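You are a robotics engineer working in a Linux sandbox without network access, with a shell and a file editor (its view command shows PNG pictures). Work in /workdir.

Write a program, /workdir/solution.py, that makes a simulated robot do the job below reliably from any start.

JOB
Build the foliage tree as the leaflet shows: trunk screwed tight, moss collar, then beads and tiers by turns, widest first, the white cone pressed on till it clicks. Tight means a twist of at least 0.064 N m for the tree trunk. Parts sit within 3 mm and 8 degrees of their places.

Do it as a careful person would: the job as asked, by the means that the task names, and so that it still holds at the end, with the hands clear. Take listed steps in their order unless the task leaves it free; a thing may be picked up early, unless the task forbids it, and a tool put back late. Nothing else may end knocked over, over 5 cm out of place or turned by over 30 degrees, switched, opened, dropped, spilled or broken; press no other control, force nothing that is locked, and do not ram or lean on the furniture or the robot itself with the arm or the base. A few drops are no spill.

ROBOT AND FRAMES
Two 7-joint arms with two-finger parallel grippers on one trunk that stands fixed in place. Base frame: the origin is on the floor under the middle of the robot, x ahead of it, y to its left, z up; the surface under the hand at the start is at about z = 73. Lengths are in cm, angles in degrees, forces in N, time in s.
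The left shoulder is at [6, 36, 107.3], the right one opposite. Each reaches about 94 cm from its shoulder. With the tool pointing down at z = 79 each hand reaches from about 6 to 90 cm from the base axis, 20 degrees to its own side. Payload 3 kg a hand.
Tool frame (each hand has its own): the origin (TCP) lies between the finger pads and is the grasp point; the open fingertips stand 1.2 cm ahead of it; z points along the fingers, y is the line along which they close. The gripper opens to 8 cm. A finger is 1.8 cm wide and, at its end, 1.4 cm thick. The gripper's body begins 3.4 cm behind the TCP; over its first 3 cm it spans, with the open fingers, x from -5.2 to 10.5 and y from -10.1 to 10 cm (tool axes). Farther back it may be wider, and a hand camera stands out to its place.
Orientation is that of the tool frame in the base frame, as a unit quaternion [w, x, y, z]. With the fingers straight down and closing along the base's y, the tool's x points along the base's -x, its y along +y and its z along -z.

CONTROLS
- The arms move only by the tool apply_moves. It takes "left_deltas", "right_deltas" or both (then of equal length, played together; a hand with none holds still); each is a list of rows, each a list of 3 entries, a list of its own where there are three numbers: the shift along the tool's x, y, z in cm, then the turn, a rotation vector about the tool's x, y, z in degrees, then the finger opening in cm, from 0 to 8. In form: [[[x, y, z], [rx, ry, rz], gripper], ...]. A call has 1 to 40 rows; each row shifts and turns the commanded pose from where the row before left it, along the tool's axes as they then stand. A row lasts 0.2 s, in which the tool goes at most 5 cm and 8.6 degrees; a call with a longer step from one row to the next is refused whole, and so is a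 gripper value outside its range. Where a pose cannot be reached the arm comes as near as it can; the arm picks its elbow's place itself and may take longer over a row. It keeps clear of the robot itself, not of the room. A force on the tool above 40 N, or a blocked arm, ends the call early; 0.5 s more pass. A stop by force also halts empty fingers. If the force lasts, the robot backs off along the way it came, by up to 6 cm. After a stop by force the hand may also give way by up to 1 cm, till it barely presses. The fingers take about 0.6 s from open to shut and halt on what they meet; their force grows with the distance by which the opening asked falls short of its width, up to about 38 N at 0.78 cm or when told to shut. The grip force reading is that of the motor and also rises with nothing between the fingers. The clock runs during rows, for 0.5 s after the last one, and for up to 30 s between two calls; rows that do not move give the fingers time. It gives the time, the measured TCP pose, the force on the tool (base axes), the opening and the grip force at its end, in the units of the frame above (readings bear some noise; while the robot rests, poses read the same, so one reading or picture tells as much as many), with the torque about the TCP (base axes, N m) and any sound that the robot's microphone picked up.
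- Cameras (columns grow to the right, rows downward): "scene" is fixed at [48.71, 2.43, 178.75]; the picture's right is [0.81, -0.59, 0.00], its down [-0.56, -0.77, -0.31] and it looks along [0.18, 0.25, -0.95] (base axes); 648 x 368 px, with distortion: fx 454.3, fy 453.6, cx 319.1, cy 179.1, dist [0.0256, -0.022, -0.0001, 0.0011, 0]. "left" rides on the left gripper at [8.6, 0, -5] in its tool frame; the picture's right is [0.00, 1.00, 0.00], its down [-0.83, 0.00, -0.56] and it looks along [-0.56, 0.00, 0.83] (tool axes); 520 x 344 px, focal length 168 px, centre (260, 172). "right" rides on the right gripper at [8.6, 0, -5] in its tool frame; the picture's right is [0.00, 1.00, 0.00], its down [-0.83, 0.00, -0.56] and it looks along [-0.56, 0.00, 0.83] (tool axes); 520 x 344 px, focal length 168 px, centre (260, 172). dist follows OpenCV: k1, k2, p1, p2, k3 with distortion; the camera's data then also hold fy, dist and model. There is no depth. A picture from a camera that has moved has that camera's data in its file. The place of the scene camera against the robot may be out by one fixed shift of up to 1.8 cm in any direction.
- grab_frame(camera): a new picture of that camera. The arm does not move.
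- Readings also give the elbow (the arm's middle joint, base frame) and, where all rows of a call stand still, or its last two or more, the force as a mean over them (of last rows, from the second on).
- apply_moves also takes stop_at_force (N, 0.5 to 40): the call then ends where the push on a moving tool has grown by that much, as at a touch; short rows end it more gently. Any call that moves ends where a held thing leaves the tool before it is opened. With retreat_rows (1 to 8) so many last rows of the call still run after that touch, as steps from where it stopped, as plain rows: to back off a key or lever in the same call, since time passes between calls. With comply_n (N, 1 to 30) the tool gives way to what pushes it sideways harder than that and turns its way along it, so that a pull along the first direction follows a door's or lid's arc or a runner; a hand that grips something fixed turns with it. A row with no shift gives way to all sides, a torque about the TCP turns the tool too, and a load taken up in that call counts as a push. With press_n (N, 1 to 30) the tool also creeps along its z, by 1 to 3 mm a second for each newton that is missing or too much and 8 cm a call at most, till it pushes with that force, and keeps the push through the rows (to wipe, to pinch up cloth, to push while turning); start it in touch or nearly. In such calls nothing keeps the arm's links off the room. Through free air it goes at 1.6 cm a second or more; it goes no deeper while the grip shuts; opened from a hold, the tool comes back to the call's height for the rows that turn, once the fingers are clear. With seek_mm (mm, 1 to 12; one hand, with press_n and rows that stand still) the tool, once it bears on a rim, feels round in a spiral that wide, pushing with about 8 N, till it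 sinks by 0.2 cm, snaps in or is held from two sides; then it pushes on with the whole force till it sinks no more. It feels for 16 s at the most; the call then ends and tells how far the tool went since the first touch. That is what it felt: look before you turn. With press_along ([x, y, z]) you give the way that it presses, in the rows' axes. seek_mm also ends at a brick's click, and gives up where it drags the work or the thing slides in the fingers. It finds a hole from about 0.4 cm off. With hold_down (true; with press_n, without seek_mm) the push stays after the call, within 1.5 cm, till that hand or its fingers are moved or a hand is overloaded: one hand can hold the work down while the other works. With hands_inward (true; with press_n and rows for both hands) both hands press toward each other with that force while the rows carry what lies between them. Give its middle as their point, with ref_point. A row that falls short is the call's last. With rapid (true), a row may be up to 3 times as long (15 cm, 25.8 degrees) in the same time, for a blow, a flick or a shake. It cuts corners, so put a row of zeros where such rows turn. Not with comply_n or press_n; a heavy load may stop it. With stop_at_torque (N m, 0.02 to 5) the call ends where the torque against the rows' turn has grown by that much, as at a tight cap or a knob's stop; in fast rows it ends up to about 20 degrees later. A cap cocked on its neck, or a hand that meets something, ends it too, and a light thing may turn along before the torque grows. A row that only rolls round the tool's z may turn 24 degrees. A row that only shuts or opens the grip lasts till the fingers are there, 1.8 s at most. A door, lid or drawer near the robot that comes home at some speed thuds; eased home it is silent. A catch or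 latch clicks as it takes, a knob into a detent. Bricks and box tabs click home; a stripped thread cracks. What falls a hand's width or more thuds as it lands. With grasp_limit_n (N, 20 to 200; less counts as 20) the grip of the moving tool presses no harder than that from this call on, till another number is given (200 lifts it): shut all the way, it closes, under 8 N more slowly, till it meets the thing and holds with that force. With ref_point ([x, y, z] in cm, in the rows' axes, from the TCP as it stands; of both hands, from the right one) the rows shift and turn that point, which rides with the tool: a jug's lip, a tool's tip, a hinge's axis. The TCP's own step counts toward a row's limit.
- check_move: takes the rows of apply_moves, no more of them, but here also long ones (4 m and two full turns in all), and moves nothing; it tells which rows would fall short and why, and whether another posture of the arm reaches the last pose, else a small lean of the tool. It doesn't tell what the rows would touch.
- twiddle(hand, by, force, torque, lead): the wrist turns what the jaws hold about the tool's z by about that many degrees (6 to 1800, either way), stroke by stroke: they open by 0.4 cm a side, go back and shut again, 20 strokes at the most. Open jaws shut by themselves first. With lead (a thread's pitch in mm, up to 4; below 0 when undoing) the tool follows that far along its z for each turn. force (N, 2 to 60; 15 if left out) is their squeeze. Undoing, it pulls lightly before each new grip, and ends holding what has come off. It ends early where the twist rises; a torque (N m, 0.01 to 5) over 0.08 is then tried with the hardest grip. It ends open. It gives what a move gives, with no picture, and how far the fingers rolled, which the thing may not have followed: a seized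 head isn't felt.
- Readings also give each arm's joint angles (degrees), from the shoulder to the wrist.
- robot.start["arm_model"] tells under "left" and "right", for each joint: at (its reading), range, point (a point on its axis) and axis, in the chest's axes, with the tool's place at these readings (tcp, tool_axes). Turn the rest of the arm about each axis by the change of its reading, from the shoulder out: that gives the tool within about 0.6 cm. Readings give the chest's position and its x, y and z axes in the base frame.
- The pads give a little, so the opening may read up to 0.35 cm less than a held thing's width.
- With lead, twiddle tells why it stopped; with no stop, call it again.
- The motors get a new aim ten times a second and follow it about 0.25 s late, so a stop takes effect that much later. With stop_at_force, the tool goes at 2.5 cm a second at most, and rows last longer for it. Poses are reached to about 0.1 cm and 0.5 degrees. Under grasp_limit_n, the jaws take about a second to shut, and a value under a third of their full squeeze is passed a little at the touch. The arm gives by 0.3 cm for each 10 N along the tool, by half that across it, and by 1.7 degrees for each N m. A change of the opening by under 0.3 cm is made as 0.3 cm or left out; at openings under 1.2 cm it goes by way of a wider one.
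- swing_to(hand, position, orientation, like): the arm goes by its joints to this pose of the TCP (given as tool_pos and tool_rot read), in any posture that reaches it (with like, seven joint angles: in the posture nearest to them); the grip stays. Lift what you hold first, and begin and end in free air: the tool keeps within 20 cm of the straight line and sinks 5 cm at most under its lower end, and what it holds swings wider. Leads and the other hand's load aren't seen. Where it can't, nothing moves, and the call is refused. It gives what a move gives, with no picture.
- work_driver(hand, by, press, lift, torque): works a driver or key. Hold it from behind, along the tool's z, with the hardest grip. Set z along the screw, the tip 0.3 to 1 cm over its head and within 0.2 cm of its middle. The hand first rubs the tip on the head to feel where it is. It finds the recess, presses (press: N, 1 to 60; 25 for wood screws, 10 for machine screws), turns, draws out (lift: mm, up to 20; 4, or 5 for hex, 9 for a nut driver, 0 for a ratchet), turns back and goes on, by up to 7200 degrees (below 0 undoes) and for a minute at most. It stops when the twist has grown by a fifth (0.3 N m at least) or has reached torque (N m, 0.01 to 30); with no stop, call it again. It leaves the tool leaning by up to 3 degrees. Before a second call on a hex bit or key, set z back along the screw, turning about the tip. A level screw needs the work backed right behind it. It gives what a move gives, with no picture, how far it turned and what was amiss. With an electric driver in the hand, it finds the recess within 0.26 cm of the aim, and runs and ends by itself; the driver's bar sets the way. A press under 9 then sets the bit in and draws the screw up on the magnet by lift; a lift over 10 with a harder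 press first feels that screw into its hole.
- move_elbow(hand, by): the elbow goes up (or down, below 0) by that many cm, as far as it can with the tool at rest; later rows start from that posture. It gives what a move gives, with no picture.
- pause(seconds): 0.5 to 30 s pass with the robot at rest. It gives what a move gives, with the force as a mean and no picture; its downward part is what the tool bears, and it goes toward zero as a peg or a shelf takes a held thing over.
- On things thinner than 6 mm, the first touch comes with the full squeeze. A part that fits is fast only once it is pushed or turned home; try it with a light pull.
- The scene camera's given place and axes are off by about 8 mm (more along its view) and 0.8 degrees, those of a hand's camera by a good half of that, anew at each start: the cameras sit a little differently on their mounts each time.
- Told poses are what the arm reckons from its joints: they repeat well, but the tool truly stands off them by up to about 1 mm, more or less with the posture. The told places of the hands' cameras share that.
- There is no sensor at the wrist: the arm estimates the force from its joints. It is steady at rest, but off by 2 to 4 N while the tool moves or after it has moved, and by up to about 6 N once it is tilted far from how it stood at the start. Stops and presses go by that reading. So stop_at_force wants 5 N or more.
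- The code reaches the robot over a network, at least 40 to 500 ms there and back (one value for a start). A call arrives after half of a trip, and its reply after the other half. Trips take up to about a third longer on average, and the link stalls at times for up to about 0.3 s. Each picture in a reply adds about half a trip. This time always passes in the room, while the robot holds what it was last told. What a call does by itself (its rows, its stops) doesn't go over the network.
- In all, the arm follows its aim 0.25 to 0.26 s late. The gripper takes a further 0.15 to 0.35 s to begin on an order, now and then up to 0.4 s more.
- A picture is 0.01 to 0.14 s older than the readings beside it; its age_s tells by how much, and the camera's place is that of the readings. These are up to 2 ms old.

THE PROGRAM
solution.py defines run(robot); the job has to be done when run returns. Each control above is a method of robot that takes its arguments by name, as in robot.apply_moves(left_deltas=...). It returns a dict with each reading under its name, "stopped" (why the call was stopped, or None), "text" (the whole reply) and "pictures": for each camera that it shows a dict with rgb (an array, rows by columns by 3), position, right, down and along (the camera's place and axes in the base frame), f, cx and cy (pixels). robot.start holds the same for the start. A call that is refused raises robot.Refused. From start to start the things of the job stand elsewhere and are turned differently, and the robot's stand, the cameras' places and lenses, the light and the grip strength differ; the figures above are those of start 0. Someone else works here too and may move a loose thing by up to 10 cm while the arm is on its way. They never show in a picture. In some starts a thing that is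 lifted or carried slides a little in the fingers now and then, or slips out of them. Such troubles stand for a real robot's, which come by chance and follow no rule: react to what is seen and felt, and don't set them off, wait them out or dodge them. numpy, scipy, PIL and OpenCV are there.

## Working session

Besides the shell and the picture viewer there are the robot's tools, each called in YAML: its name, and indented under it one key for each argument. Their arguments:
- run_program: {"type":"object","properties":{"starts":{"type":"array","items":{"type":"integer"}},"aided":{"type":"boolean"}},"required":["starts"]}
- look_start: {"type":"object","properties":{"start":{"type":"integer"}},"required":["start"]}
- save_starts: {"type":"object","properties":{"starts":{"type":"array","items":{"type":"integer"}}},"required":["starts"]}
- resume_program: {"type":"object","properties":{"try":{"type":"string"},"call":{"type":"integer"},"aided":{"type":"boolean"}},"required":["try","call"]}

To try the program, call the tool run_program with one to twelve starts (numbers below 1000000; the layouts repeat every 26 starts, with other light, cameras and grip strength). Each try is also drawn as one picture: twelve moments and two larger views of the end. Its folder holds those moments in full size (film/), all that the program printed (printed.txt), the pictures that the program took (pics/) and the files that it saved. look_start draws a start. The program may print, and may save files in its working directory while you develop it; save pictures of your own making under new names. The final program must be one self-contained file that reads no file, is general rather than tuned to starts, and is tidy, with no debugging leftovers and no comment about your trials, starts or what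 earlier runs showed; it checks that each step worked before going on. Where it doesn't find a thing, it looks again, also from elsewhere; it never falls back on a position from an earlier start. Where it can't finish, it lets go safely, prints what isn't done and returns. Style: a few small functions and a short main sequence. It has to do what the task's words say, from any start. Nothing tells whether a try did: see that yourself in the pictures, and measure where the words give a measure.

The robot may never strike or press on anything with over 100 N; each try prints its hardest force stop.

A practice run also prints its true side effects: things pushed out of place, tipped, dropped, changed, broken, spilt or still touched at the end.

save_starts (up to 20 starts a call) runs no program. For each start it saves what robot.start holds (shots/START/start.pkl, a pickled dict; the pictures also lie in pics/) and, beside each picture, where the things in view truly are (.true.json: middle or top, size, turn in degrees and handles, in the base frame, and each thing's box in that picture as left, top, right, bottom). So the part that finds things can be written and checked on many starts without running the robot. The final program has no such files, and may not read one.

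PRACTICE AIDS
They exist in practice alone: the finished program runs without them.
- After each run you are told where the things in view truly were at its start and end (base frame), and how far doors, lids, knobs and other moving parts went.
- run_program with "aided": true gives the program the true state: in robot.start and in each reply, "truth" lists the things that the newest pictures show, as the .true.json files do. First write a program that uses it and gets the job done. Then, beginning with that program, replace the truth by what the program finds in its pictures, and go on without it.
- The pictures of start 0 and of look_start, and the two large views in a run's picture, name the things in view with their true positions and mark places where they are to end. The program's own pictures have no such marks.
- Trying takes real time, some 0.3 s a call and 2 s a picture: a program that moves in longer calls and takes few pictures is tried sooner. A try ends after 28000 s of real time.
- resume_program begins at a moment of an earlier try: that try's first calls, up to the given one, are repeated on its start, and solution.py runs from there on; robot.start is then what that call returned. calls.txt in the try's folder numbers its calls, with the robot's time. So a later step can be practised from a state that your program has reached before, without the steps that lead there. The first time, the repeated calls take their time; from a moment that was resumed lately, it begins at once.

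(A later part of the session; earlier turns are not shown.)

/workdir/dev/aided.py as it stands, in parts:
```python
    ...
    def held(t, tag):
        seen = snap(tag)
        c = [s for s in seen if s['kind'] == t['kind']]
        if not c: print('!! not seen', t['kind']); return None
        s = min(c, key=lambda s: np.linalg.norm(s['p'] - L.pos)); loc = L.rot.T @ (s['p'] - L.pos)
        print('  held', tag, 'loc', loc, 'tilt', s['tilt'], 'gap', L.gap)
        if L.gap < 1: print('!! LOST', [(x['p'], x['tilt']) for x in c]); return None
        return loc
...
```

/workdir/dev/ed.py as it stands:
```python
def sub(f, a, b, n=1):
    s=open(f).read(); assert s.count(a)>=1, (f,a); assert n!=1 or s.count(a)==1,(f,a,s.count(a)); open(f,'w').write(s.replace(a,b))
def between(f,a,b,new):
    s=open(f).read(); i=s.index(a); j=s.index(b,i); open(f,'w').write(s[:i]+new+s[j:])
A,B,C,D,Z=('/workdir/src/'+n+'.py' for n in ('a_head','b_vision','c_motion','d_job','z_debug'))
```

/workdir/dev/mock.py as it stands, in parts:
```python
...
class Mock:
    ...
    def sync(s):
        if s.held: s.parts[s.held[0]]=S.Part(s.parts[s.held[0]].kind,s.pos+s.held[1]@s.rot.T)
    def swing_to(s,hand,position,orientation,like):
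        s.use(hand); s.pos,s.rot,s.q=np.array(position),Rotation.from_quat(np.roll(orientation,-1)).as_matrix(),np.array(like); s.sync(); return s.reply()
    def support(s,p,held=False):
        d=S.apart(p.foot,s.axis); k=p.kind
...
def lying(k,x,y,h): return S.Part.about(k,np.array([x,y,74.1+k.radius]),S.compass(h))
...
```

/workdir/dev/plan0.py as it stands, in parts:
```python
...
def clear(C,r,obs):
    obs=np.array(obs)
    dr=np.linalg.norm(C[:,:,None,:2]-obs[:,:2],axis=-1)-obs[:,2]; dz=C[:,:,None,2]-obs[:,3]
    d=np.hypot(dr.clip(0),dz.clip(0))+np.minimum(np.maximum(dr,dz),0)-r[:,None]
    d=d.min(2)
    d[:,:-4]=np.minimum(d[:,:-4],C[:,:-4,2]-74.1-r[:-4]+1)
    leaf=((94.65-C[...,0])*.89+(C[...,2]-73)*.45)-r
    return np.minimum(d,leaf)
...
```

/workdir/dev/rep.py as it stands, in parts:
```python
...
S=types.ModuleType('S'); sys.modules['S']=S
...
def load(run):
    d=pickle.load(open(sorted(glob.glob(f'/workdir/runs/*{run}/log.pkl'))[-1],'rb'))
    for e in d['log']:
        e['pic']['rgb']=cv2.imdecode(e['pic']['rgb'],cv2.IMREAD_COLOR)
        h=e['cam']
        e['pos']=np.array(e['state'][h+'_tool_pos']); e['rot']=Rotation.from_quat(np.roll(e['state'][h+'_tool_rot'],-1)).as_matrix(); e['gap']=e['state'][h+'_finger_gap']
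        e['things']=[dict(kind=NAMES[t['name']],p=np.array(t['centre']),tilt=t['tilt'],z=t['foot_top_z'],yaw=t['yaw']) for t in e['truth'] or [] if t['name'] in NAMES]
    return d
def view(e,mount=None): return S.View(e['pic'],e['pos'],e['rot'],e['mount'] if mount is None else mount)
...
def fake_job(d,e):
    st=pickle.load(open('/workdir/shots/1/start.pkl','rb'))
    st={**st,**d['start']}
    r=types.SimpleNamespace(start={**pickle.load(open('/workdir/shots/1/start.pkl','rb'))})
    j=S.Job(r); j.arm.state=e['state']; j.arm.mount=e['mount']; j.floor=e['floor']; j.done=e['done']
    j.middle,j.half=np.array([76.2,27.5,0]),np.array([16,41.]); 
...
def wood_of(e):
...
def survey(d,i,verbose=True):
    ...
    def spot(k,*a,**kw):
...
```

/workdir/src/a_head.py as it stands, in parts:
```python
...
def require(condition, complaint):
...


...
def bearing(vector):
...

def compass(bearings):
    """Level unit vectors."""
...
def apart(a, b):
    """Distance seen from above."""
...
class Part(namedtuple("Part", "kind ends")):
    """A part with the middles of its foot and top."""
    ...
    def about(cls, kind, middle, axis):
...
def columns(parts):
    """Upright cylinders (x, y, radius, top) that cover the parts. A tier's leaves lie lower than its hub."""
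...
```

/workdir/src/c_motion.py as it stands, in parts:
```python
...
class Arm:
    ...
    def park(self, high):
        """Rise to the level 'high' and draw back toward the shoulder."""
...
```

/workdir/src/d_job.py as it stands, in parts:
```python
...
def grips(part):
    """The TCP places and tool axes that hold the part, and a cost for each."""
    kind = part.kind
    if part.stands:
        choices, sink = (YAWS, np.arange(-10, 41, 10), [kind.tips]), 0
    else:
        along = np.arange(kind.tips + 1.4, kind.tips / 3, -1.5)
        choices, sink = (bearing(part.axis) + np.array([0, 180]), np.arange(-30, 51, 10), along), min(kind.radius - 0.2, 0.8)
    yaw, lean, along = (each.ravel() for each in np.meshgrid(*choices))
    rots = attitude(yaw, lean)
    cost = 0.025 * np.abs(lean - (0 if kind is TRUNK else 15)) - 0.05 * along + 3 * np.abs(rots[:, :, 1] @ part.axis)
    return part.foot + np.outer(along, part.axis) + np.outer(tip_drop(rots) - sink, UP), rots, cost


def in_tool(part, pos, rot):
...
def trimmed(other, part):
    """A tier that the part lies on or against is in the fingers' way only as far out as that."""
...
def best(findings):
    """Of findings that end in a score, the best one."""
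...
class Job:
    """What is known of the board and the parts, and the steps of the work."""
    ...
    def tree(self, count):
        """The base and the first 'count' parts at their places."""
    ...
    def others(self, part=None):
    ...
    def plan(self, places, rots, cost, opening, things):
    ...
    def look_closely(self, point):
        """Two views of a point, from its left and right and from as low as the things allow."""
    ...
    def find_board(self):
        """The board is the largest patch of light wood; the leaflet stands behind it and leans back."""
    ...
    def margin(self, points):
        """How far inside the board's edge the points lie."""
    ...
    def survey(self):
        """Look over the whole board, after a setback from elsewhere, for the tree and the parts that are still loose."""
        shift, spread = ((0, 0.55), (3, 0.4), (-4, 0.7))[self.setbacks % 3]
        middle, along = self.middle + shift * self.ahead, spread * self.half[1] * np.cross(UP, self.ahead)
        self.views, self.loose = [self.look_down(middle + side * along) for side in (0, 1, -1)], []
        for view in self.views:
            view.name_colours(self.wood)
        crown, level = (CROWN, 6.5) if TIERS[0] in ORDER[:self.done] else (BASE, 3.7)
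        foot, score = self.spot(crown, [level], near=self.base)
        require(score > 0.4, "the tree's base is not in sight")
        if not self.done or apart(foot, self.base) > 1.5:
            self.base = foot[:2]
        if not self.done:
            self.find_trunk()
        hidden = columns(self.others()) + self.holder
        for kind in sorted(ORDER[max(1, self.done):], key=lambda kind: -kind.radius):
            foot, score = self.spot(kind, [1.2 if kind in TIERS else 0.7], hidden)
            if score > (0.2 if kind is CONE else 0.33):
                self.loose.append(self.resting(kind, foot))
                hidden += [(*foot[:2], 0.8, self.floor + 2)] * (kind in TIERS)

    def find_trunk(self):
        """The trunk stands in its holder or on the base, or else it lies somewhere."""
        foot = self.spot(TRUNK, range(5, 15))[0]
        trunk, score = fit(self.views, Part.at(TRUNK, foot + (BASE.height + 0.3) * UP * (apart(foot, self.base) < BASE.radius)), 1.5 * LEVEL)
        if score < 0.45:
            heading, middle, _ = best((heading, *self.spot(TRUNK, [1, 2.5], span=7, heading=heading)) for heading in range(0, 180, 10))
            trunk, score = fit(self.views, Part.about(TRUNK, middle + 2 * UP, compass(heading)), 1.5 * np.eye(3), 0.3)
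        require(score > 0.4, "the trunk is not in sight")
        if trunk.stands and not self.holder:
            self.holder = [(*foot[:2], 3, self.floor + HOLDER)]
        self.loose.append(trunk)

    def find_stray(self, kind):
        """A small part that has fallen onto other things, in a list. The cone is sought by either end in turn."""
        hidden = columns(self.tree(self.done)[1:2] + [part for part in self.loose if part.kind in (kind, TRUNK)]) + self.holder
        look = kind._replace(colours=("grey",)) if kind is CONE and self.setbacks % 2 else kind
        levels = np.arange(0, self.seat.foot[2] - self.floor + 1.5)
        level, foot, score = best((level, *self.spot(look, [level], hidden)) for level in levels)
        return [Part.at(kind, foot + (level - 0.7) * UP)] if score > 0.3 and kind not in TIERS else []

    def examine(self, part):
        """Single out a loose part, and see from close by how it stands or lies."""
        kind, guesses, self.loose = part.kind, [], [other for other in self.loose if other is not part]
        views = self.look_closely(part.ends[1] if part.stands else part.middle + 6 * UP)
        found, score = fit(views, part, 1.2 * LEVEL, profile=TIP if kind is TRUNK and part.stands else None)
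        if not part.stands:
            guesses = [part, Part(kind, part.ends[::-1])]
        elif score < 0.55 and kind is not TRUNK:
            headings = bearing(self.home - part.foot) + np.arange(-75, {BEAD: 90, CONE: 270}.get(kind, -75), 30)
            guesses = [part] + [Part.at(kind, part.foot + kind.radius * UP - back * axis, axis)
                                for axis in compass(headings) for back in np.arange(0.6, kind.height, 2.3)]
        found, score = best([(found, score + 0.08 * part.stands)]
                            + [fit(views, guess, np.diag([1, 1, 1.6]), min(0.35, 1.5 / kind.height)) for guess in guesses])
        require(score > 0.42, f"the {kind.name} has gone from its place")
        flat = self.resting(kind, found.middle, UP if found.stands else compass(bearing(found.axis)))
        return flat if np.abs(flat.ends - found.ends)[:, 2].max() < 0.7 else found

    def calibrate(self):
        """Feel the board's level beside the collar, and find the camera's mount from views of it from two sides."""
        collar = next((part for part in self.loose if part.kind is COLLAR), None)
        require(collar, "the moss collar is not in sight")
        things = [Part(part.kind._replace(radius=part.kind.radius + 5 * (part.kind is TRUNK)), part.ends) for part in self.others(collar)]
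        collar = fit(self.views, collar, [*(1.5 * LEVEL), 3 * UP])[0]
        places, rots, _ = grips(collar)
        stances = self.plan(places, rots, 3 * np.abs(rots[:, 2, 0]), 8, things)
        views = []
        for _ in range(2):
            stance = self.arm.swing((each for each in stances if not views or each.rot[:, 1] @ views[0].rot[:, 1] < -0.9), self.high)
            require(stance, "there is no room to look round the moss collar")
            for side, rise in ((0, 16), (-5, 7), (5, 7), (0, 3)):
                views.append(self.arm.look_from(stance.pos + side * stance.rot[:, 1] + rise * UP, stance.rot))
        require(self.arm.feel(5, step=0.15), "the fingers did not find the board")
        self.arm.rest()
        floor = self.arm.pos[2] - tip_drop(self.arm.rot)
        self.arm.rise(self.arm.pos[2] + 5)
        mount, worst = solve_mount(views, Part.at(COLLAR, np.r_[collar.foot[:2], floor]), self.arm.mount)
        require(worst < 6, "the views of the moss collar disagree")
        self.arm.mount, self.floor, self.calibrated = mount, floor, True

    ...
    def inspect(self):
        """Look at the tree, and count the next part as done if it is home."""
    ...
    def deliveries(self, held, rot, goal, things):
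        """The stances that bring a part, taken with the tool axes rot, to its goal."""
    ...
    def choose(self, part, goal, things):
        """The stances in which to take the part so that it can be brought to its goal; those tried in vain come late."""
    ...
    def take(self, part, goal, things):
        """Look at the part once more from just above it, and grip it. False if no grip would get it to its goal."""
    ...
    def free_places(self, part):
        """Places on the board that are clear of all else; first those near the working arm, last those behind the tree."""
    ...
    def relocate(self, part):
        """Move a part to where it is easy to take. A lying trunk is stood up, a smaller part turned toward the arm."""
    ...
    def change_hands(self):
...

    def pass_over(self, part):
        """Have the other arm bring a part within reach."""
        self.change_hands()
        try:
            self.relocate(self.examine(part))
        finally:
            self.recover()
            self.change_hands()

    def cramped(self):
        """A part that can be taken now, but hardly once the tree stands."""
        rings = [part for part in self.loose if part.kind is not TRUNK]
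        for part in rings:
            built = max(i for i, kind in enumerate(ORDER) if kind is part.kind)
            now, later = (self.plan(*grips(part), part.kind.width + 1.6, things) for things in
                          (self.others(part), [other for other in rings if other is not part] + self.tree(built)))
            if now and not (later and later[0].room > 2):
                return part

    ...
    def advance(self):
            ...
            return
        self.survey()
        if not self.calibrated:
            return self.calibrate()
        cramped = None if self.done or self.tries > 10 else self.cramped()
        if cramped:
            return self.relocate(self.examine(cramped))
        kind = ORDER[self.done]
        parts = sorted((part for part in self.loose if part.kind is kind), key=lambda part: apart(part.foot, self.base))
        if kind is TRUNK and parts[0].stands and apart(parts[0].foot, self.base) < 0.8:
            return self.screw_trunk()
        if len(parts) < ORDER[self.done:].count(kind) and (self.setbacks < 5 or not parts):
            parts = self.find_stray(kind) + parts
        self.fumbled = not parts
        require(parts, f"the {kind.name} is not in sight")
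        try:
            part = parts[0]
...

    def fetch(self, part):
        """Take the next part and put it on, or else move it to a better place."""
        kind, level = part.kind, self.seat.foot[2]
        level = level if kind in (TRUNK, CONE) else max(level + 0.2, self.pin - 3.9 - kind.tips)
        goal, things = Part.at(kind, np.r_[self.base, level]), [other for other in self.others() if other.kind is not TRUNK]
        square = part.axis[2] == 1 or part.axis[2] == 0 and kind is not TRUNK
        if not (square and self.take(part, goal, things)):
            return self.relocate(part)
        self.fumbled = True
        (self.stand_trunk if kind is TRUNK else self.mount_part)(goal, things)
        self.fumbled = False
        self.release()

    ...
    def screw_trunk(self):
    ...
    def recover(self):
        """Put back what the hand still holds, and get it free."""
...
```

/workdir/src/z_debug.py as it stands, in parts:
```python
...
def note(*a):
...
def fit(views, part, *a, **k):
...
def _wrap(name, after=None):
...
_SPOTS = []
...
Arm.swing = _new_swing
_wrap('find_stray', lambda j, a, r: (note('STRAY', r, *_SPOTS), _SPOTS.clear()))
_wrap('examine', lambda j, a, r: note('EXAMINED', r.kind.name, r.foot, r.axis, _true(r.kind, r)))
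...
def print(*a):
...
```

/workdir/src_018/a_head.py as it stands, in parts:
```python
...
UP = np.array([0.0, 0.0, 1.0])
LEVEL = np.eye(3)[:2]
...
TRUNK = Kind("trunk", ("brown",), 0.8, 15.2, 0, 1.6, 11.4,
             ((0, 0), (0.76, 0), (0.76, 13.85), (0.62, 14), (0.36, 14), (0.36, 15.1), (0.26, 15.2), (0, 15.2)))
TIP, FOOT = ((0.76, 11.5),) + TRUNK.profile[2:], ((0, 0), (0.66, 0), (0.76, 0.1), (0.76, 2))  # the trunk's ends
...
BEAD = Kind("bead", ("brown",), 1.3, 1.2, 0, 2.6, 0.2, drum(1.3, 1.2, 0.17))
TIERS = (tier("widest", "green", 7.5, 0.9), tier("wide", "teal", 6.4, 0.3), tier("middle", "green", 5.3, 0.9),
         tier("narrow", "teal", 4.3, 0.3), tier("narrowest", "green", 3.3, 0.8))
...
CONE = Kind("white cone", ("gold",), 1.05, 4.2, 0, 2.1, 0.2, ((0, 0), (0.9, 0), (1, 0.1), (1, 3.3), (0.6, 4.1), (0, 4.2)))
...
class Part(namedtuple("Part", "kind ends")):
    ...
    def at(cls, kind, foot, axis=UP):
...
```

View /workdir/pics/v.png

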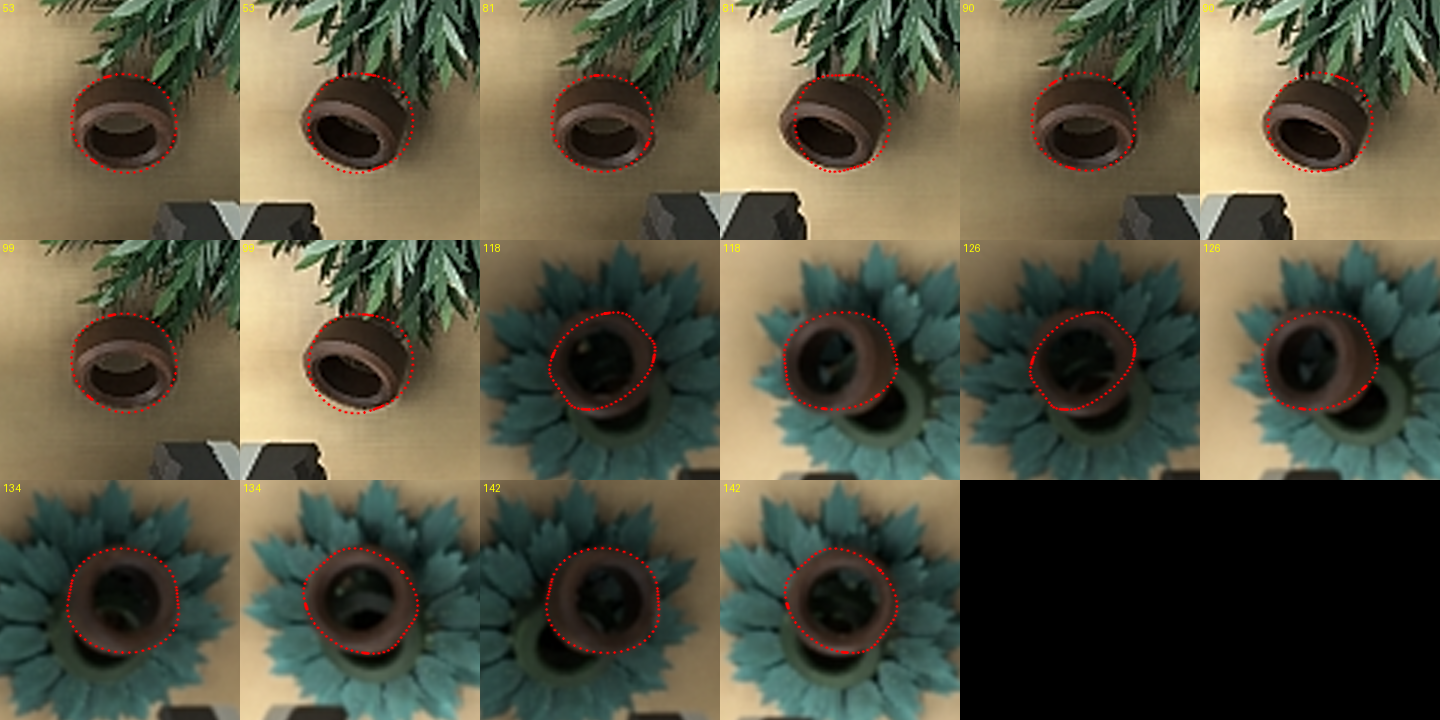

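```bash
cd /workdir/dev && python - <<'E'
from ed import *
sub(D,'''                hidden += [(*foot[:2], 0.8, self.floor + 2)] * (kind in TIERS)
''','''                hidden += [(*foot[:2], 0.8, self.floor + 2)] * (kind in TIERS)
            elif kind not in TIERS:
                self.find_stray(kind)
''')
between(D,'    def find_stray(','    def calibrate(','''    def find_stray(self, kind):
        """Seek a small part on top of other things; the cone by its gold and its white end in turn."""
        hidden = columns(self.tree(self.done)[1:2] + [part for part in self.loose if part.kind in (kind, TRUNK)]) + self.holder
        look = kind._replace(colours=("grey",)) if kind is CONE and self.setbacks % 2 else kind
        levels = np.arange(0, self.seat.foot[2] - self.floor + 1.5)
        level, foot, score = best((level, *self.spot(look, [level], hidden)) for level in levels)
        if score > 0.3:
            self.loose.append(Part.at(kind, foot + (level - 0.7) * UP))

    def leans(self, part):
        """Whether a loose part may rest on some other thing."""
        things = np.array(self.holder + columns(self.others(part)))
        return not part.stands if part.kind is TRUNK else any(apart(things, part.middle) < things[:, 2] + part.kind.radius + 0.2)

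    def examine(self, part):
        """Single out a loose part, and see from close by how it stands or lies."""
        kind, guesses, self.loose = part.kind, [], [other for other in self.loose if other is not part]
        views, flat = self.look_closely(part.ends[1] if part.stands else part.middle + 6 * UP), not self.leans(part)
        found, score = fit(views, part, 1.2 * LEVEL, profile=TIP if kind is TRUNK and flat else None)
        if not part.stands:
            guesses = [part, Part(kind, part.ends[::-1])]
        elif kind is not TRUNK and (score < 0.55 or not flat):
            axes = compass(bearing(self.home - part.foot) + np.arange(-75, {BEAD: 90, CONE: 270}.get(kind, -75), 30))
            guesses = [part] + [Part.at(kind, part.foot + kind.radius * UP - back * axis, axis)
                                for axis in axes for back in np.arange(0.6, kind.height, 2.3)]
        fits = [fit(views, guess, np.diag([1, 1, 1.6]), 0.35 * (kind.height > 2 or not guess.stands)) for guess in guesses]
        found, score = best((found, score + 0.05 * found.stands) for found, score in [(found, score + 0.03 * flat)] + fits)
        require(score > 0.42, f"the {kind.name} has gone from its place")
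        resting = self.resting(kind, found.middle, UP if found.stands else compass(bearing(found.axis)))
        return resting if np.abs(resting.ends - found.ends)[:, 2].max() < 0.7 else found

''')
sub(D,''' - 0.05 * along + 3 * np.abs(rots[:, :, 1] @ part.axis)''',''' - 0.05 * along + 3 * np.abs(rots[:, :, 1] @ part.axis)''')
between(D,'        parts = sorted((part for part in self.loose if part.kind is kind)','    def fetch(','''        parts = sorted((part for part in self.loose if part.kind is kind), key=lambda part: (not self.leans(part), apart(part.foot, self.base)))
        self.fumbled = not parts
        require(parts, f"the {kind.name} is not in sight")
        part = parts[max(0, self.setbacks - 4) % len(parts)]
        if kind is TRUNK and part.stands and apart(part.foot, self.base) < 0.8:
            return self.screw_trunk()
        try:
            self.fetch(part := self.examine(part))
        except OutOfReach:
            self.pass_over(part)

''')
sub(D,'''        square = part.axis[2] == 1 or part.axis[2] == 0 and kind is not TRUNK
        if not (square and self.take(part, goal, things)):''','''        if self.leans(part) or not self.take(part, goal, things):''')
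sub(D,'''            now, later = (self.plan(*grips(part), part.kind.width + 1.6, things) for things in
                          (self.others(part), [other for other in rings if other is not part] + self.tree(built)))
            if now and not (later and later[0].room > 2):''','''            now, later = (self.plan(*grips(part), part.kind.width + 1.6, [trimmed(other, part) for other in things]) for things in
                          (self.others(part), [other for other in rings if other is not part] + self.tree(built)))
            if now and not (later and later[0].room > 2) or now and part.kind not in TIERS and self.leans(part):''')
sub(Z,"_wrap('find_stray', lambda j, a, r: (note('STRAY', r, *_SPOTS), _SPOTS.clear()))",
"""_stray = Job.find_stray
def _new_stray(self, kind):
    n, m = len(_SPOTS), len(self.loose); _stray(self, kind); top = max(_SPOTS[n:], key=lambda s: float(s.split(':')[1])); del _SPOTS[n:]
    _SPOTS.append(f'[stray {top} {self.loose[m:] and self.loose[-1].foot}]')
Job.find_stray = _new_stray""")
E
cat > t34.py <<'E'
from rep import *
import time
def ex(n,isurvey,iviews,kind):
    d=load(n); L=d['log']; j=survey(d,isurvey,False); j.look_closely=lambda p:[view(e) for e in L[iviews-1:iviews+1]]
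    parts=sorted((p for p in j.loose if p.kind is kind),key=lambda p:(not j.leans(p),S.apart(p.foot,j.base)))
    p=parts[0]; t0=time.time()
    c=j.cramped() if not j.done else None
    f=j.examine(p); t=min((t for t in L[iviews]['things'] if t['kind']==kind.name),key=lambda t:np.linalg.norm(t['p']-f.middle))
    print(n,isurvey,'n',len(parts),'spot',p.middle,'leans',j.leans(f),'found',f.middle,f.axis,'err',f.middle-t['p'],t['tilt'],'%.1fs'%(time.time()-t0),'cramped',c and (c.kind.name,c.foot))
    for place in j.free_places(f)[:1]:
        st=next(j.choose(f,j.resting(kind,place),j.others()),None); print('    ',place,st and (st.room,st.pos,st.rot[:,1],st.rot[:,2]))
ex('018_start4',51,53,S.BEAD); ex('018_start4',79,81,S.BEAD); ex('018_start115',116,118,S.BEAD); ex('018_start115',132,134,S.BEAD); ex('018_start115',38,118,S.BEAD)
d=load('018_start119')
for i in (141,146,151):
    for sb in (0,1):
        L=d['log']; j=fake_job(d,L[i]); j.setbacks=sb; j.wood=wood_of(L[1]); it=iter(L[i-2:i+1]); j.base=np.array([67.7,27.5]); j.holder=[(67.7,16,3,77.1)]
        j.look_down=lambda m: view(next(it)); j.survey(); print(i,sb,[(p.kind.name,p.foot) for p in j.loose])
E
python t34.py
```

```text
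018_start4 51 n 5 spot [76.95 14.75 74.7 ] leans True found [77.   14.54 74.7 ] [0. 0. 1.] err [ 0.   -0.06 -0.5 ] 25 2.4s cramped ('bead', array([76.95, 14.75, 74.1 ]))
     [65.2 -7.5 74.1] (np.float64(1.9883804632033533), array([77.  , 14.54, 75.5 ]), array([0.59, 0.81, 0.  ]), array([ 0.,  0., -1.]))
018_start4 79 n 5 spot [76.95 14.5  74.7 ] leans True found [76.99 14.56 74.7 ] [0. 0. 1.] err [-0.01 -0.04 -0.4 ] 25 0.3s cramped None
     [65.2 -7.5 74.1] (np.float64(1.999992564524801), array([76.99, 14.56, 75.5 ]), array([0.59, 0.81, 0.  ]), array([ 0.,  0., -1.]))
018_start115 116 n 1 spot [80.7  41.75 76.  ] leans True found [80.93 41.78 76.  ] [0. 0. 1.] err [-0.07 -0.02 -0.1 ] 28 0.3s cramped None
     [65.2 58.5 74.1] (np.float64(3.57172680026977), array([80.93, 41.78, 77.03]), array([-0.95, -0.31,  0.  ]), array([ 0.11, -0.33, -0.94]))
018_start115 132 n 1 spot [80.2  41.75 76.  ] leans True found [80.36 41.54 76.27] [0. 0. 1.] err [ 0.06 -0.06  0.07] 31 0.3s cramped None
     [65.2 58.5 74.1] (np.float64(4.7122229215719305), array([80.36, 41.54, 77.3 ]), array([-0.99, -0.1 ,  0.  ]), array([ 0.04, -0.34, -0.94]))
018_start115 38 n 5 spot [80.7  41.75 76.  ] leans True found [80.93 41.78 76.  ] [0. 0. 1.] err [-0.07 -0.02 -0.1 ] 28 2.5s cramped ('bead', array([80.7 , 41.75, 75.4 ]))
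     [69.7 63.  74.1] (np.float64(4.187496499603405), array([80.93, 41.78, 77.03]), array([ 0.21, -0.98,  0.  ]), array([ 0.33,  0.07, -0.94]))
141 0 [('white cone', array([53.95,  8.5 , 73.03]))]
141 1 [('white cone', array([53.95,  8.5 , 73.03]))]
146 0 [('white cone', array([66.45, 68.25, 92.43]))]
146 1 [('white cone', array([89.45, 14.5 , 88.43]))]
151 0 [('white cone', array([ 53.45, -20.75,  73.03]))]
151 1 [('white cone', array([ 53.45, -20.75,  73.03]))]
```

```bash
cd /workdir/dev && python - <<'E'
from ed import *
sub(D,'*self.spot(look, [level], hidden)) for level in levels)','*self.spot(look, [level], hidden, self.base if level > 3 else None)) for level in levels)')
sub(D,'''score > (0.2 if kind is CONE else 0.33):''','''score > (0.2 if kind is CONE and self.margin(foot) > 0 else 0.33):''')
E
cat > t35.py <<'E'
from rep import *
d=load('018_start119')
for i in (39,141,146,151,156,161):
    for sb in (0,1):
        L=d['log']; j=fake_job(d,L[i]); j.setbacks=sb; j.wood=wood_of(L[1]); it=iter(L[i-2:i+1]); j.base=np.array([67.7,27.5]); j.holder=[(67.7,16,3,77.1)]
        sp=j.spot; out=[]
        def spot(k,*a,**kw):
            r=sp(k,*a,**kw)
            if k.name=='white cone': out.append((round(float(r[1]),2),*r[0][:2].round(1).tolist(),float(a[0][0])))
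            return r
        j.spot=spot
        j.look_down=lambda m: view(next(it)); j.survey(); print(i,sb,out[0],sorted(out[1:])[::-1][:4])
E
python t35.py
```

```text
39 0 (0.0, 60.4, -13.2, 0.7) [(0.0, 65.7, 17.0, 5.0), (0.0, 65.7, 17.0, 4.0), (0.0, 60.4, -13.2, 3.0), (0.0, 60.4, -13.2, 2.0)]
39 1 (0.0, 60.4, -13.2, 0.7) [(0.53, 57.2, -6.2, 1.0), (0.53, 57.2, -6.2, 0.0), (0.4, 72.2, 28.8, 4.0), (0.4, 72.2, 28.2, 5.0)]
141 0 (0.24, 54.0, 8.5, 0.7) [(0.24, 54.0, 8.5, 2.0), (0.24, 54.0, 8.5, 1.0), (0.24, 54.0, 8.5, 0.0), (0.22, 54.2, 8.2, 3.0)]
141 1 (0.24, 54.0, 8.5, 0.7) [(0.68, 57.0, -6.2, 0.0), (0.64, 57.0, -6.0, 1.0), (0.56, 60.7, 32.0, 19.0), (0.51, 60.4, 33.8, 18.0)]
146 0 (0.0, 60.4, -13.2, 0.7) [(0.0, 71.4, 35.8, 16.0), (0.0, 70.4, 37.2, 10.0), (0.0, 70.2, 34.2, 9.0), (0.0, 67.7, 16.5, 7.0)]
146 1 (0.0, 60.4, -13.2, 0.7) [(0.55, 65.4, 33.2, 18.0), (0.53, 68.2, 68.2, 0.0), (0.51, 57.2, -6.2, 1.0), (0.5, 65.7, 32.5, 19.0)]
151 0 (0.22, 53.4, -20.8, 0.7) [(0.25, 54.0, 5.2, 3.0), (0.25, 54.0, 5.2, 2.0), (0.24, 53.7, 5.2, 1.0), (0.22, 53.2, -21.5, 0.0)]
151 1 (0.22, 53.4, -20.8, 0.7) [(0.67, 57.0, -6.2, 0.0), (0.66, 57.2, -6.2, 1.0), (0.54, 62.2, 27.5, 18.0), (0.51, 62.2, 29.0, 17.0)]
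156 0 (0.25, 54.0, 0.5, 0.7) [(0.25, 54.0, 3.5, 2.0), (0.25, 54.0, 2.5, 0.0), (0.25, 54.0, 0.5, 1.0), (0.24, 54.2, 9.5, 3.0)]
156 1 (0.25, 54.0, 0.5, 0.7) [(0.67, 57.0, -6.2, 0.0), (0.64, 57.0, -6.0, 1.0), (0.55, 60.7, 28.0, 19.0), (0.54, 60.4, 33.8, 18.0)]
161 0 (0.0, 60.4, -13.2, 0.7) [(0.0, 71.4, 35.8, 16.0), (0.0, 67.7, 38.5, 9.0), (0.0, 67.7, 16.5, 7.0), (0.0, 67.7, 16.5, 6.0)]
161 1 (0.0, 60.4, -13.2, 0.7) [(0.56, 71.0, 34.5, 10.0), (0.55, 71.2, 34.5, 11.0), (0.54, 57.2, -6.2, 1.0), (0.54, 57.2, -6.2, 0.0)]
```

```bash
cd /workdir/dev && python - <<'E'
from ed import *
sub(D,'''        look = kind._replace(colours=("grey",)) if kind is CONE and self.setbacks % 2 else kind
        levels = np.arange(0, self.seat.foot[2] - self.floor + 1.5)
''','''        look, levels = kind, np.arange(0, self.seat.foot[2] - self.floor + 1.5)
        if kind is CONE and self.setbacks % 2:
            look, levels = kind._replace(colours=("grey",)), levels[:3]
''')
E
cat > t36.py <<'E'
from rep import *
import time
d=load('018_start2'); L=d['log']; j=survey(d,62)
print(j.arm.limits.T)
for p in j.loose: print(p.kind.name,p.foot,p.axis)
j.holder=[(67.7,16,3,77.1)]
j.loose=[p for p in j.loose if p.kind is not S.TRUNK and not (p.kind is S.BEAD and p.foot[0]>75)]
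part=S.Part.at(S.TRUNK,np.array([83.1,23.2,74.9]),S.compass(-127))
places,rots,cost=S.grips(part)
st=j.plan(places,rots,cost,3.2,[S.trimmed(o,part) for o in j.others()])
seen=set()
for s in st:
    h=S.in_tool(part,s.pos,s.rot); k=tuple(h.ends.round(1).ravel())
    if k in seen: continue
    seen.add(k); dl=j.deliveries(h,s.rot,j.resting(S.TRUNK,np.array([66,-7,0.])),j.others())
    print('room %.1f'%s.room,'z',s.rot[:,2],'axis in tool',h.axis,'foot',h.foot,'deliv',len(dl))
print(j.free_places(part))
E
python t36.py
```

```text
base(67.7,27.5):0.78 trunk(65.2,2.2):0.34 trunk(66.5,3.5):0.18 trunk(72.0,14.2):0.15 trunk(73.5,15.2):0.14 trunk(73.0,11.8):0.16 trunk(74.7,13.0):0.35 trunk(78.7,17.5):0.55 trunk(78.7,17.8):0.45 trunk(74.2,9.2):0.28 trunk(66.5,9.0):0.19 trunk(65.5,62.2):0.16 trunk(71.0,7.8):0.22 trunk(70.2,9.0):0.27 trunk(70.5,7.8):0.21 trunk(67.0,13.2):0.15 trunk(70.2,17.5):0.12 trunk(60.7,6.5):0.11 trunk(74.0,7.8):0.11 trunk(70.2,3.2):0.17 widest ti(82.5,57.2):0.41 wide tier(83.5,-3.0):0.68 middle ti(81.5,11.5):0.47 narrow ti(79.5,42.5):0.56 narrowest(69.5,49.8):0.68 moss coll(71.5,35.8):0.85 bead(70.2,9.0):0.87 bead(65.5,3.5):0.84 bead(72.2,3.0):0.80 bead(65.5,57.5):0.51 bead(65.2,65.0):0.35 white con(69.0,14.8):0.55
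[[-164.  -99. -164.    6. -164.  -33. -209.]
 [ 164.   99.  164.  174.  164.  179.  119.]]
trunk [74.14 11.23 75.05] [0.61 0.8  0.  ]
widest tier [82.45 57.25 74.99] [0. 0. 1.]
wide tier [83.45 -3.   74.39] [0. 0. 1.]
middle tier [81.45 11.5  74.99] [0. 0. 1.]
narrow tier [79.45 42.5  74.39] [0. 0. 1.]
narrowest tier [69.45 49.75 74.89] [0. 0. 1.]
moss collar [71.45 35.75 74.09] [0. 0. 1.]
bead [70.2   9.   74.09] [0. 0. 1.]
bead [65.45  3.5  74.09] [0. 0. 1.]
bead [72.2   3.   74.09] [0. 0. 1.]
bead [65.45 57.5  74.09] [0. 0. 1.]
bead [65.2  65.   74.09] [0. 0. 1.]
white cone [68.95 14.75 74.09] [0. 0. 1.]
[[66.7  -3.   74.09]
 [65.2  -4.5  74.09]
 [68.2  -3.   74.09]
 [66.7  -4.5  74.09]
 [65.2  -6.   74.09]
 [68.2  -4.5  74.09]
 [66.7  -6.   74.09]
 [65.2  -7.5  74.09]
 [69.7  -4.5  74.09]
 [68.2  -6.   74.09]
 [66.7  -7.5  74.09]
 [65.2  -9.   74.09]
 [71.2  -4.5  74.09]
 [69.7  -6.   74.09]
 [68.2  -7.5  74.09]
 [66.7  -9.   74.09]
 [71.2  -6.   74.09]
 [69.7  -7.5  74.09]
 [68.2  -9.   74.09]
 [71.2  -7.5  74.09]
 [69.7  -9.   74.09]
 [71.2  -9.   74.09]
 [72.7  -9.   74.09]
 [86.2  25.5  74.09]
 [86.2  24.   74.09]
 [86.2  27.   74.09]
 [86.2  22.5  74.09]
 [86.2  28.5  74.09]
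 [86.2  30.   74.09]
 [86.2  21.   74.09]
 [86.2  31.5  74.09]
 [86.2  33.   74.09]
 [86.2  34.5  74.09]
 [87.7  25.5  74.09]
 [87.7  24.   74.09]
 [87.7  27.   74.09]
 [87.7  28.5  74.09]
 [87.7  22.5  74.09]
 [87.7  30.   74.09]
 [87.7  21.   74.09]
 [87.7  31.5  74.09]
 [87.7  33.   74.09]
 [87.7  34.5  74.09]
 [87.7  36.   74.09]
 [87.7  37.5  74.09]]
```

```bash
cd /workdir/dev && cat > t36.py <<'E'
from rep import *
import time
d=load('018_start2'); L=d['log']; j=survey(d,62,False)
j.holder=[(67.7,16,3,77.1)]
j.loose=[p for p in j.loose if p.kind not in (S.TRUNK,S.CONE)]
part=S.Part.at(S.TRUNK,np.array([83.1,23.2,74.9]),S.compass(-127))
for label,obs in (('all',j.others()),('none',[])):
  places,rots,cost=S.grips(part)
  st=j.plan(places,rots,cost,3.2,[S.trimmed(o,part) for o in obs])
  seen=set(); print(label)
  for s in st:
    h=S.in_tool(part,s.pos,s.rot); k=tuple(h.ends.round(1).ravel())
    if k in seen: continue
    seen.add(k); dl=j.deliveries(h,s.rot,j.resting(S.TRUNK,np.array([66,-7,0.])),j.others())
    if label=='all' or abs(np.linalg.norm(h.foot)-11.3)<.5: print('room %.1f'%s.room,'z',s.rot[:,2],'axis in tool',h.axis,'foot',h.foot,'deliv',len(dl),s.posture.round())
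E
python t36.py
```

```text
all
none
room 2.2 z [-0.21 -0.27 -0.94] axis in tool [-0.94  0.    0.34] foot [10.9  -0.   -3.08] deliv 0 [  16.   46.   -7.   56.   23.   88. -119.]
room 1.9 z [-0.1  -0.14 -0.98] axis in tool [-0.98  0.    0.17] foot [11.26 -0.   -1.24] deliv 0 [  11.   41.    6.   64.    6.   79. -113.]
room 2.2 z [-0.21 -0.27 -0.94] axis in tool [ 0.94 -0.    0.34] foot [-10.9    0.    -3.08] deliv 0 [16. 46. -7. 56. 23. 88. 61.]
room 1.6 z [ 0.  0. -1.] axis in tool [-1.  0.  0.] foot [11.3 -0.   0.6] deliv 6 [  17.   37.   -0.   70.   -0.   73. -110.]
room 1.9 z [-0.1  -0.14 -0.98] axis in tool [ 0.98 -0.    0.17] foot [-11.26   0.    -1.24] deliv 7 [11. 41.  6. 64.  6. 79. 67.]
room 2.5 z [-0.3  -0.4  -0.87] axis in tool [ 0.87 -0.    0.5 ] foot [-10.23   0.    -4.88] deliv 0 [11. 52. -2. 46. 28. 96. 62.]
room 1.6 z [ 0.  0. -1.] axis in tool [ 1. -0.  0.] foot [-11.3   0.    0.6] deliv 16 [17. 37. -0. 70. -0. 72. 70.]
room 1.6 z [ 0.1   0.14 -0.98] axis in tool [-0.98  0.   -0.17] foot [11.   -0.    2.69] deliv 0 [  24.   35.   -7.   75.   -6.   67. -106.]
room 1.6 z [ 0.1   0.14 -0.98] axis in tool [ 0.98 -0.   -0.17] foot [-11.     0.     2.69] deliv 23 [24. 35. -7. 75. -6. 67. 74.]
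room 1.4 z [ 0.21  0.27 -0.94] axis in tool [-0.94  0.   -0.34] foot [10.33 -0.    4.65] deliv 25 [ 18.  33.   5.  79. -24.  64. -95.]
room 1.4 z [ 0.21  0.27 -0.94] axis in tool [ 0.94 -0.   -0.34] foot [-10.33   0.     4.65] deliv 33 [ 18.  33.   5.  79. -24.  64.  85.]
room 1.4 z [-0.3  -0.4  -0.87] axis in tool [-0.87  0.    0.5 ] foot [10.23 -0.   -4.88] deliv 0 [  11.   52.   -2.   46.   28.   96. -118.]
room 1.0 z [ 0.3   0.4  -0.87] axis in tool [-0.87  0.   -0.5 ] foot [ 9.34 -0.    6.42] deliv 28 [ 26.  32.  -3.  82. -31.  61. -89.]
room 1.0 z [ 0.3   0.4  -0.87] axis in tool [ 0.87 -0.   -0.5 ] foot [-9.34  0.    6.42] deliv 34 [ 40.  34. -22.  83. -20.  58.  85.]
room 0.5 z [ 0.39  0.51 -0.77] axis in tool [-0.77  0.   -0.64] foot [ 8.08 -0.    7.95] deliv 39 [ 34.  33. -12.  85. -38.  60. -83.]
```

```bash
cd /workdir/dev && cat >> t36.py <<'E'
print()
for o in j.others():
    st=j.plan(places,rots,cost,3.2,[S.trimmed(o,part)])
    print(o.kind.name,o.foot,len(st),sorted({round(float((s.pos-part.foot)@part.axis),1) for s in st}))
E
python t36.py | tail -13
```

```text
widest tier [82.45 57.25 74.99] 249 [5.3, 6.8, 8.3, 9.8, 11.3, 12.8]
wide tier [83.45 -3.   74.39] 249 [5.3, 6.8, 8.3, 9.8, 11.3, 12.8]
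middle tier [81.45 11.5  74.99] 0 []
narrow tier [79.45 42.5  74.39] 249 [5.3, 6.8, 8.3, 9.8, 11.3, 12.8]
narrowest tier [69.45 49.75 74.89] 249 [5.3, 6.8, 8.3, 9.8, 11.3, 12.8]
moss collar [71.45 35.75 74.09] 249 [5.3, 6.8, 8.3, 9.8, 11.3, 12.8]
bead [70.2   9.   74.09] 237 [5.3, 6.8, 8.3, 9.8, 11.3, 12.8]
bead [65.45  3.5  74.09] 246 [5.3, 6.8, 8.3, 9.8, 11.3, 12.8]
bead [72.2   3.   74.09] 246 [5.3, 6.8, 8.3, 9.8, 11.3, 12.8]
bead [65.45 57.5  74.09] 249 [5.3, 6.8, 8.3, 9.8, 11.3, 12.8]
bead [65.2  65.   74.09] 249 [5.3, 6.8, 8.3, 9.8, 11.3, 12.8]
base [67.7  27.5  74.09] 236 [5.3, 6.8, 8.3, 9.8, 11.3, 12.8]
```

```bash
cd /workdir/dev && python - <<'E'
from ed import *
sub(D,'''        if score < 0.45:
            heading, middle, _ = best((heading, *self.spot(TRUNK, [1, 2.5], span=7, heading=heading)) for heading in range(0, 180, 10))
            trunk, score = fit(self.views, Part.about(TRUNK, middle + 2 * UP, compass(heading)), 1.5 * np.eye(3), 0.3)
''','''        if score < 0.55:
            heading, middle, _ = best((heading, *self.spot(TRUNK, [1, 2.5], span=7, heading=heading)) for heading in range(0, 180, 10))
            trunk, score = best([(trunk, score), fit(self.views, Part.about(TRUNK, middle + 2 * UP, compass(heading)), 1.5 * np.eye(3), 0.3)])
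''')
between(D,'    def pass_over(','    def cramped(','''    def make_way(self, part):
        """For a part that the hand can't get at: move its neighbour aside, or have the other arm bring it."""
        near = [other for other in self.loose if apart(np.array(columns([part])), other.middle).min() < other.kind.radius + 4]
        if near and self.setbacks % 2 == 0:
            self.loose.append(part)
            return self.relocate(self.examine(near[self.setbacks // 2 % len(near)]))
        self.change_hands()
        try:
            self.relocate(self.examine(part))
        finally:
            self.recover()
            self.change_hands()

''')
sub(D,'self.pass_over(part)','self.make_way(part)')
E
cat > t37.py <<'E'
from rep import *
import re
for n in ('018_start2','013_start101','015_start104','018_start0','018_start1'):
    d=load(n); L=d['log']
    sv=[i for i,e in enumerate(L) if e['tag']=='survey/look_down' and e['done']==0][2::3]
    for i in sv[1:14]:
        try: j=survey(d,i,False)
        except S.Setback as x: print(n,i,x); continue
        t=[t for e in L[i-2:i+1] for t in e['things'] if t['kind']=='trunk']; p=j.loose[0]
        if not p.stands or t and t[0]['tilt']>3 or not t: print(n,i,p.middle,p.axis,t and (t[0]['p'],t[0]['tilt']))
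E
python t37.py; (time python mock.py) 2>&1 | tail -6 &  (time python mock.py t) 2>&1 | tail -16; wait
```

```text
018_start2 62 [78.74 17.27 75.06] [0.61 0.8  0.  ] (array([78.6, 17.1, 74.9]), 90)
018_start2 69 [79.   17.68 75.13] [0.59 0.81 0.05] (array([78.6, 17.1, 74.9]), 90)
018_start2 74 [78.71 17.15 74.95] [0.58 0.81 0.06] (array([78.6, 17.1, 74.9]), 90)
018_start2 81 [78.77 17.28 75.04] [0.61 0.79 0.  ] (array([78.6, 17.1, 74.9]), 90)
018_start2 88 [79.36 17.96 74.88] [ 0.62  0.79 -0.03] (array([78.6, 17.1, 74.9]), 90)
018_start2 93 [78.67 17.26 75.12] [0.6  0.8  0.03] (array([78.6, 17.1, 74.9]), 90)
013_start101 37 [75.85 28.02 77.05] [ 0.92  0.21 -0.33] (array([76.2, 28.5, 77.5]), 114)
013_start101 41 [75.97 27.97 77.04] [ 0.92  0.21 -0.33] (array([76.2, 28.5, 77.5]), 114)
013_start101 45 [75.85 28.03 77.04] [ 0.92  0.21 -0.32] (array([76.2, 28.5, 77.5]), 114)
013_start101 49 [75.89 28.05 77.09] [ 0.92  0.21 -0.33] (array([76.2, 28.5, 77.5]), 114)
013_start101 53 [76.07 28.06 76.99] [ 0.92  0.21 -0.32] (array([76.2, 28.5, 77.5]), 114)
013_start101 57 [75.85 28.01 77.09] [ 0.92  0.21 -0.33] (array([76.2, 28.5, 77.5]), 114)
015_start104 38 [76.28 20.36 75.21] [-0.01  0.99  0.13] (array([76.4, 19.8, 74.9]), 90)
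015_start104 42 [76.3  20.44 75.04] [-0.01  0.99  0.13] (array([76.4, 19.8, 74.9]), 90)
015_start104 45 [76.33 20.31 75.11] [-0.02  0.99  0.14] (array([76.4, 19.8, 74.9]), 90)
015_start104 48 [76.28 20.36 75.21] [-0.01  0.99  0.13] (array([76.4, 19.8, 74.9]), 90)
015_start104 51 [76.28 20.36 75.21] [-0.01  0.99  0.13] (array([76.4, 19.8, 74.9]), 90)
015_start104 54 [76.32 20.23 75.05] [-0.02  0.99  0.15] (array([76.4, 19.8, 74.9]), 90)
The tree is built.
810 ['moss collar', 'bead', 'widest tier', 'bead', 'wide tier', 'bead', 'middle tier', 'bead', 'narrow tier', 'bead', 'narrowest tier', 'white cone'] True 13.042158519464675 38.45625185966492

real	0m39.034s
user	0m38.405s
sys	0m0.180s
Setback: the bead finds no footing
Setback: the bead finds no footing
Setback: the bead finds no footing
Setback: the bead finds no footing
examined bead [67.05 60.52 75.4 ] [ 0.2  -0.98  0.  ]
Setback: the bead finds no footing
examined bead [67.23 60.84 75.4 ] [-0.02 -1.    0.  ]
Setback: the bead finds no footing
Setback: the bead finds no footing
Setback: the bead finds no footing
Not done (the bead finds no footing): bead, narrowest tier, white cone.
2257 ['moss collar', 'bead', 'widest tier', 'bead', 'wide tier', 'bead', 'middle tier', 'bead', 'narrow tier'] False -14.155341037826759 101.9550404548645

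real	1m42.578s
user	1m42.240s
sys	0m0.411s
```

```bash
cd /workdir/dev && cat > m6.py <<'E'
from mock import *
todo={S.BEAD:lying(S.BEAD,66,60,70)}
m=Mock(); 
m.parts[4]=lying(S.BEAD,66,60,70)
j=S.Job(m); j.idle.park(j.high); j.find_board(); j.survey(); j.calibrate(); j.survey()
m.parts[1]=S.Part.at(S.TRUNK,m.axis+78.1*UP); j.done=2; m.parts[2]=S.Part.at(S.COLLAR,m.axis+78.1*UP); m.stack=79.1
j.inspect(); j.survey(); print(j.base,j.done)
p=min(j.loose,key=lambda p:S.apart(p.foot,np.array([66,60]))); print(p)
p=j.examine(p); print(p.ends,m.parts[4].ends)
_t=S.Job.touch_off
def t(self,*a):
    print('load',self.load.ends,'true',m.parts[4].ends,self.arm.rot[:,2],self.held.ends,m.held); _t(self,*a)
S.Job.touch_off=t
j.fetch(p)
E
python m6.py 2>&1 | tail -20
```

```text
[[66.21 60.54 75.4 ]
 [65.78 59.42 75.4 ]] [[65.79 59.44 75.4 ]
 [66.21 60.56 75.4 ]]
load [[68.53 26.9  95.3 ]
 [68.53 26.9  96.5 ]] true [[68.52 26.9  96.52]
 [68.52 26.9  95.32]] [-0.54 -0.82 -0.17] [[ 1.48 -0.    0.81]
 [ 0.3  -0.    0.6 ]] (4, array([[ 0.29,  0.  ,  0.6 ],
       [ 1.47, -0.  ,  0.81]]))
Traceback (most recent call last):
  File "/workdir/dev/m6.py", line 14, in <module>
    j.fetch(p)
    ~~~~~~~^^^
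  File "S", line 823, in fetch
  File "S", line 863, in mount_part
  File "/workdir/dev/m6.py", line 12, in t
    print('load',self.load.ends,'true',m.parts[4].ends,self.arm.rot[:,2],self.held.ends,m.held); _t(self,*a)
                                                                                                 ~~^^^^^^^^^
  File "S", line 707, in touch_off
  File "S", line 27, in require
S.Setback: the bead finds no footing
```

```bash
cd /workdir/dev && python - <<'E'
from ed import *
sub('mock.py',"        if s.held: s.parts[s.held[0]]=S.Part(s.parts[s.held[0]].kind,s.pos+s.held[1]@s.rot.T)\n",
"""        if s.held:
            k=s.parts[s.held[0]].kind; e=s.pos+s.held[1]@s.rot.T
            s.parts[s.held[0]]=S.Part(k,e[::-1] if k is S.BEAD and e[1,2]<e[0,2]-.5 else e)
""")
E
(time python mock.py d) 2>&1 | tail -16 > /tmp/a.txt &  (time python mock.py t) 2>&1 | tail -16; wait; cat /tmp/a.txt
```

```text
Setback: the fingers missed the bead
Setback: the fingers missed the bead
examined trunk [70.3   8.49 74.9 ] [-0.29  0.96  0.  ]
examined trunk [66.51 21.71 76.03] [ 0.26 -0.96 -0.13]
Setback: the trunk has gone from its place
examined trunk [66.14 21.9  74.9 ] [ 0.3  -0.95  0.  ]
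examined trunk [71.91 -4.96 77.  ] [-0.05 -0.98 -0.18]
examined trunk [71.72 -4.77 76.25] [-0.03 -1.   -0.09]
examined bead [66.21 60.54 75.4 ] [-0.36 -0.93  0.  ]
examined white cone [63.96 -4.72 75.15] [0.94 0.34 0.  ]
The tree is built.
1085 ['moss collar', 'bead', 'widest tier', 'bead', 'wide tier', 'bead', 'middle tier', 'bead', 'narrow tier', 'bead', 'narrowest tier', 'white cone'] True -14.155341037826759 82.31700015068054

real	1m22.962s
user	1m21.999s
sys	0m0.336s
Setback: left the tool
Setback: left the tool
examined bead [66.17 60.56 75.4 ] [-0.36 -0.93  0.  ]
examined white cone [63.95 -4.72 75.15] [0.94 0.33 0.  ]
The tree is built.
852 ['moss collar', 'bead', 'widest tier', 'bead', 'wide tier', 'bead', 'middle tier', 'bead', 'narrow tier', 'bead', 'narrowest tier', 'white cone'] True -14.155341037826759 45.25122380256653

real	0m45.880s
user	0m45.553s
sys	0m0.204s
```

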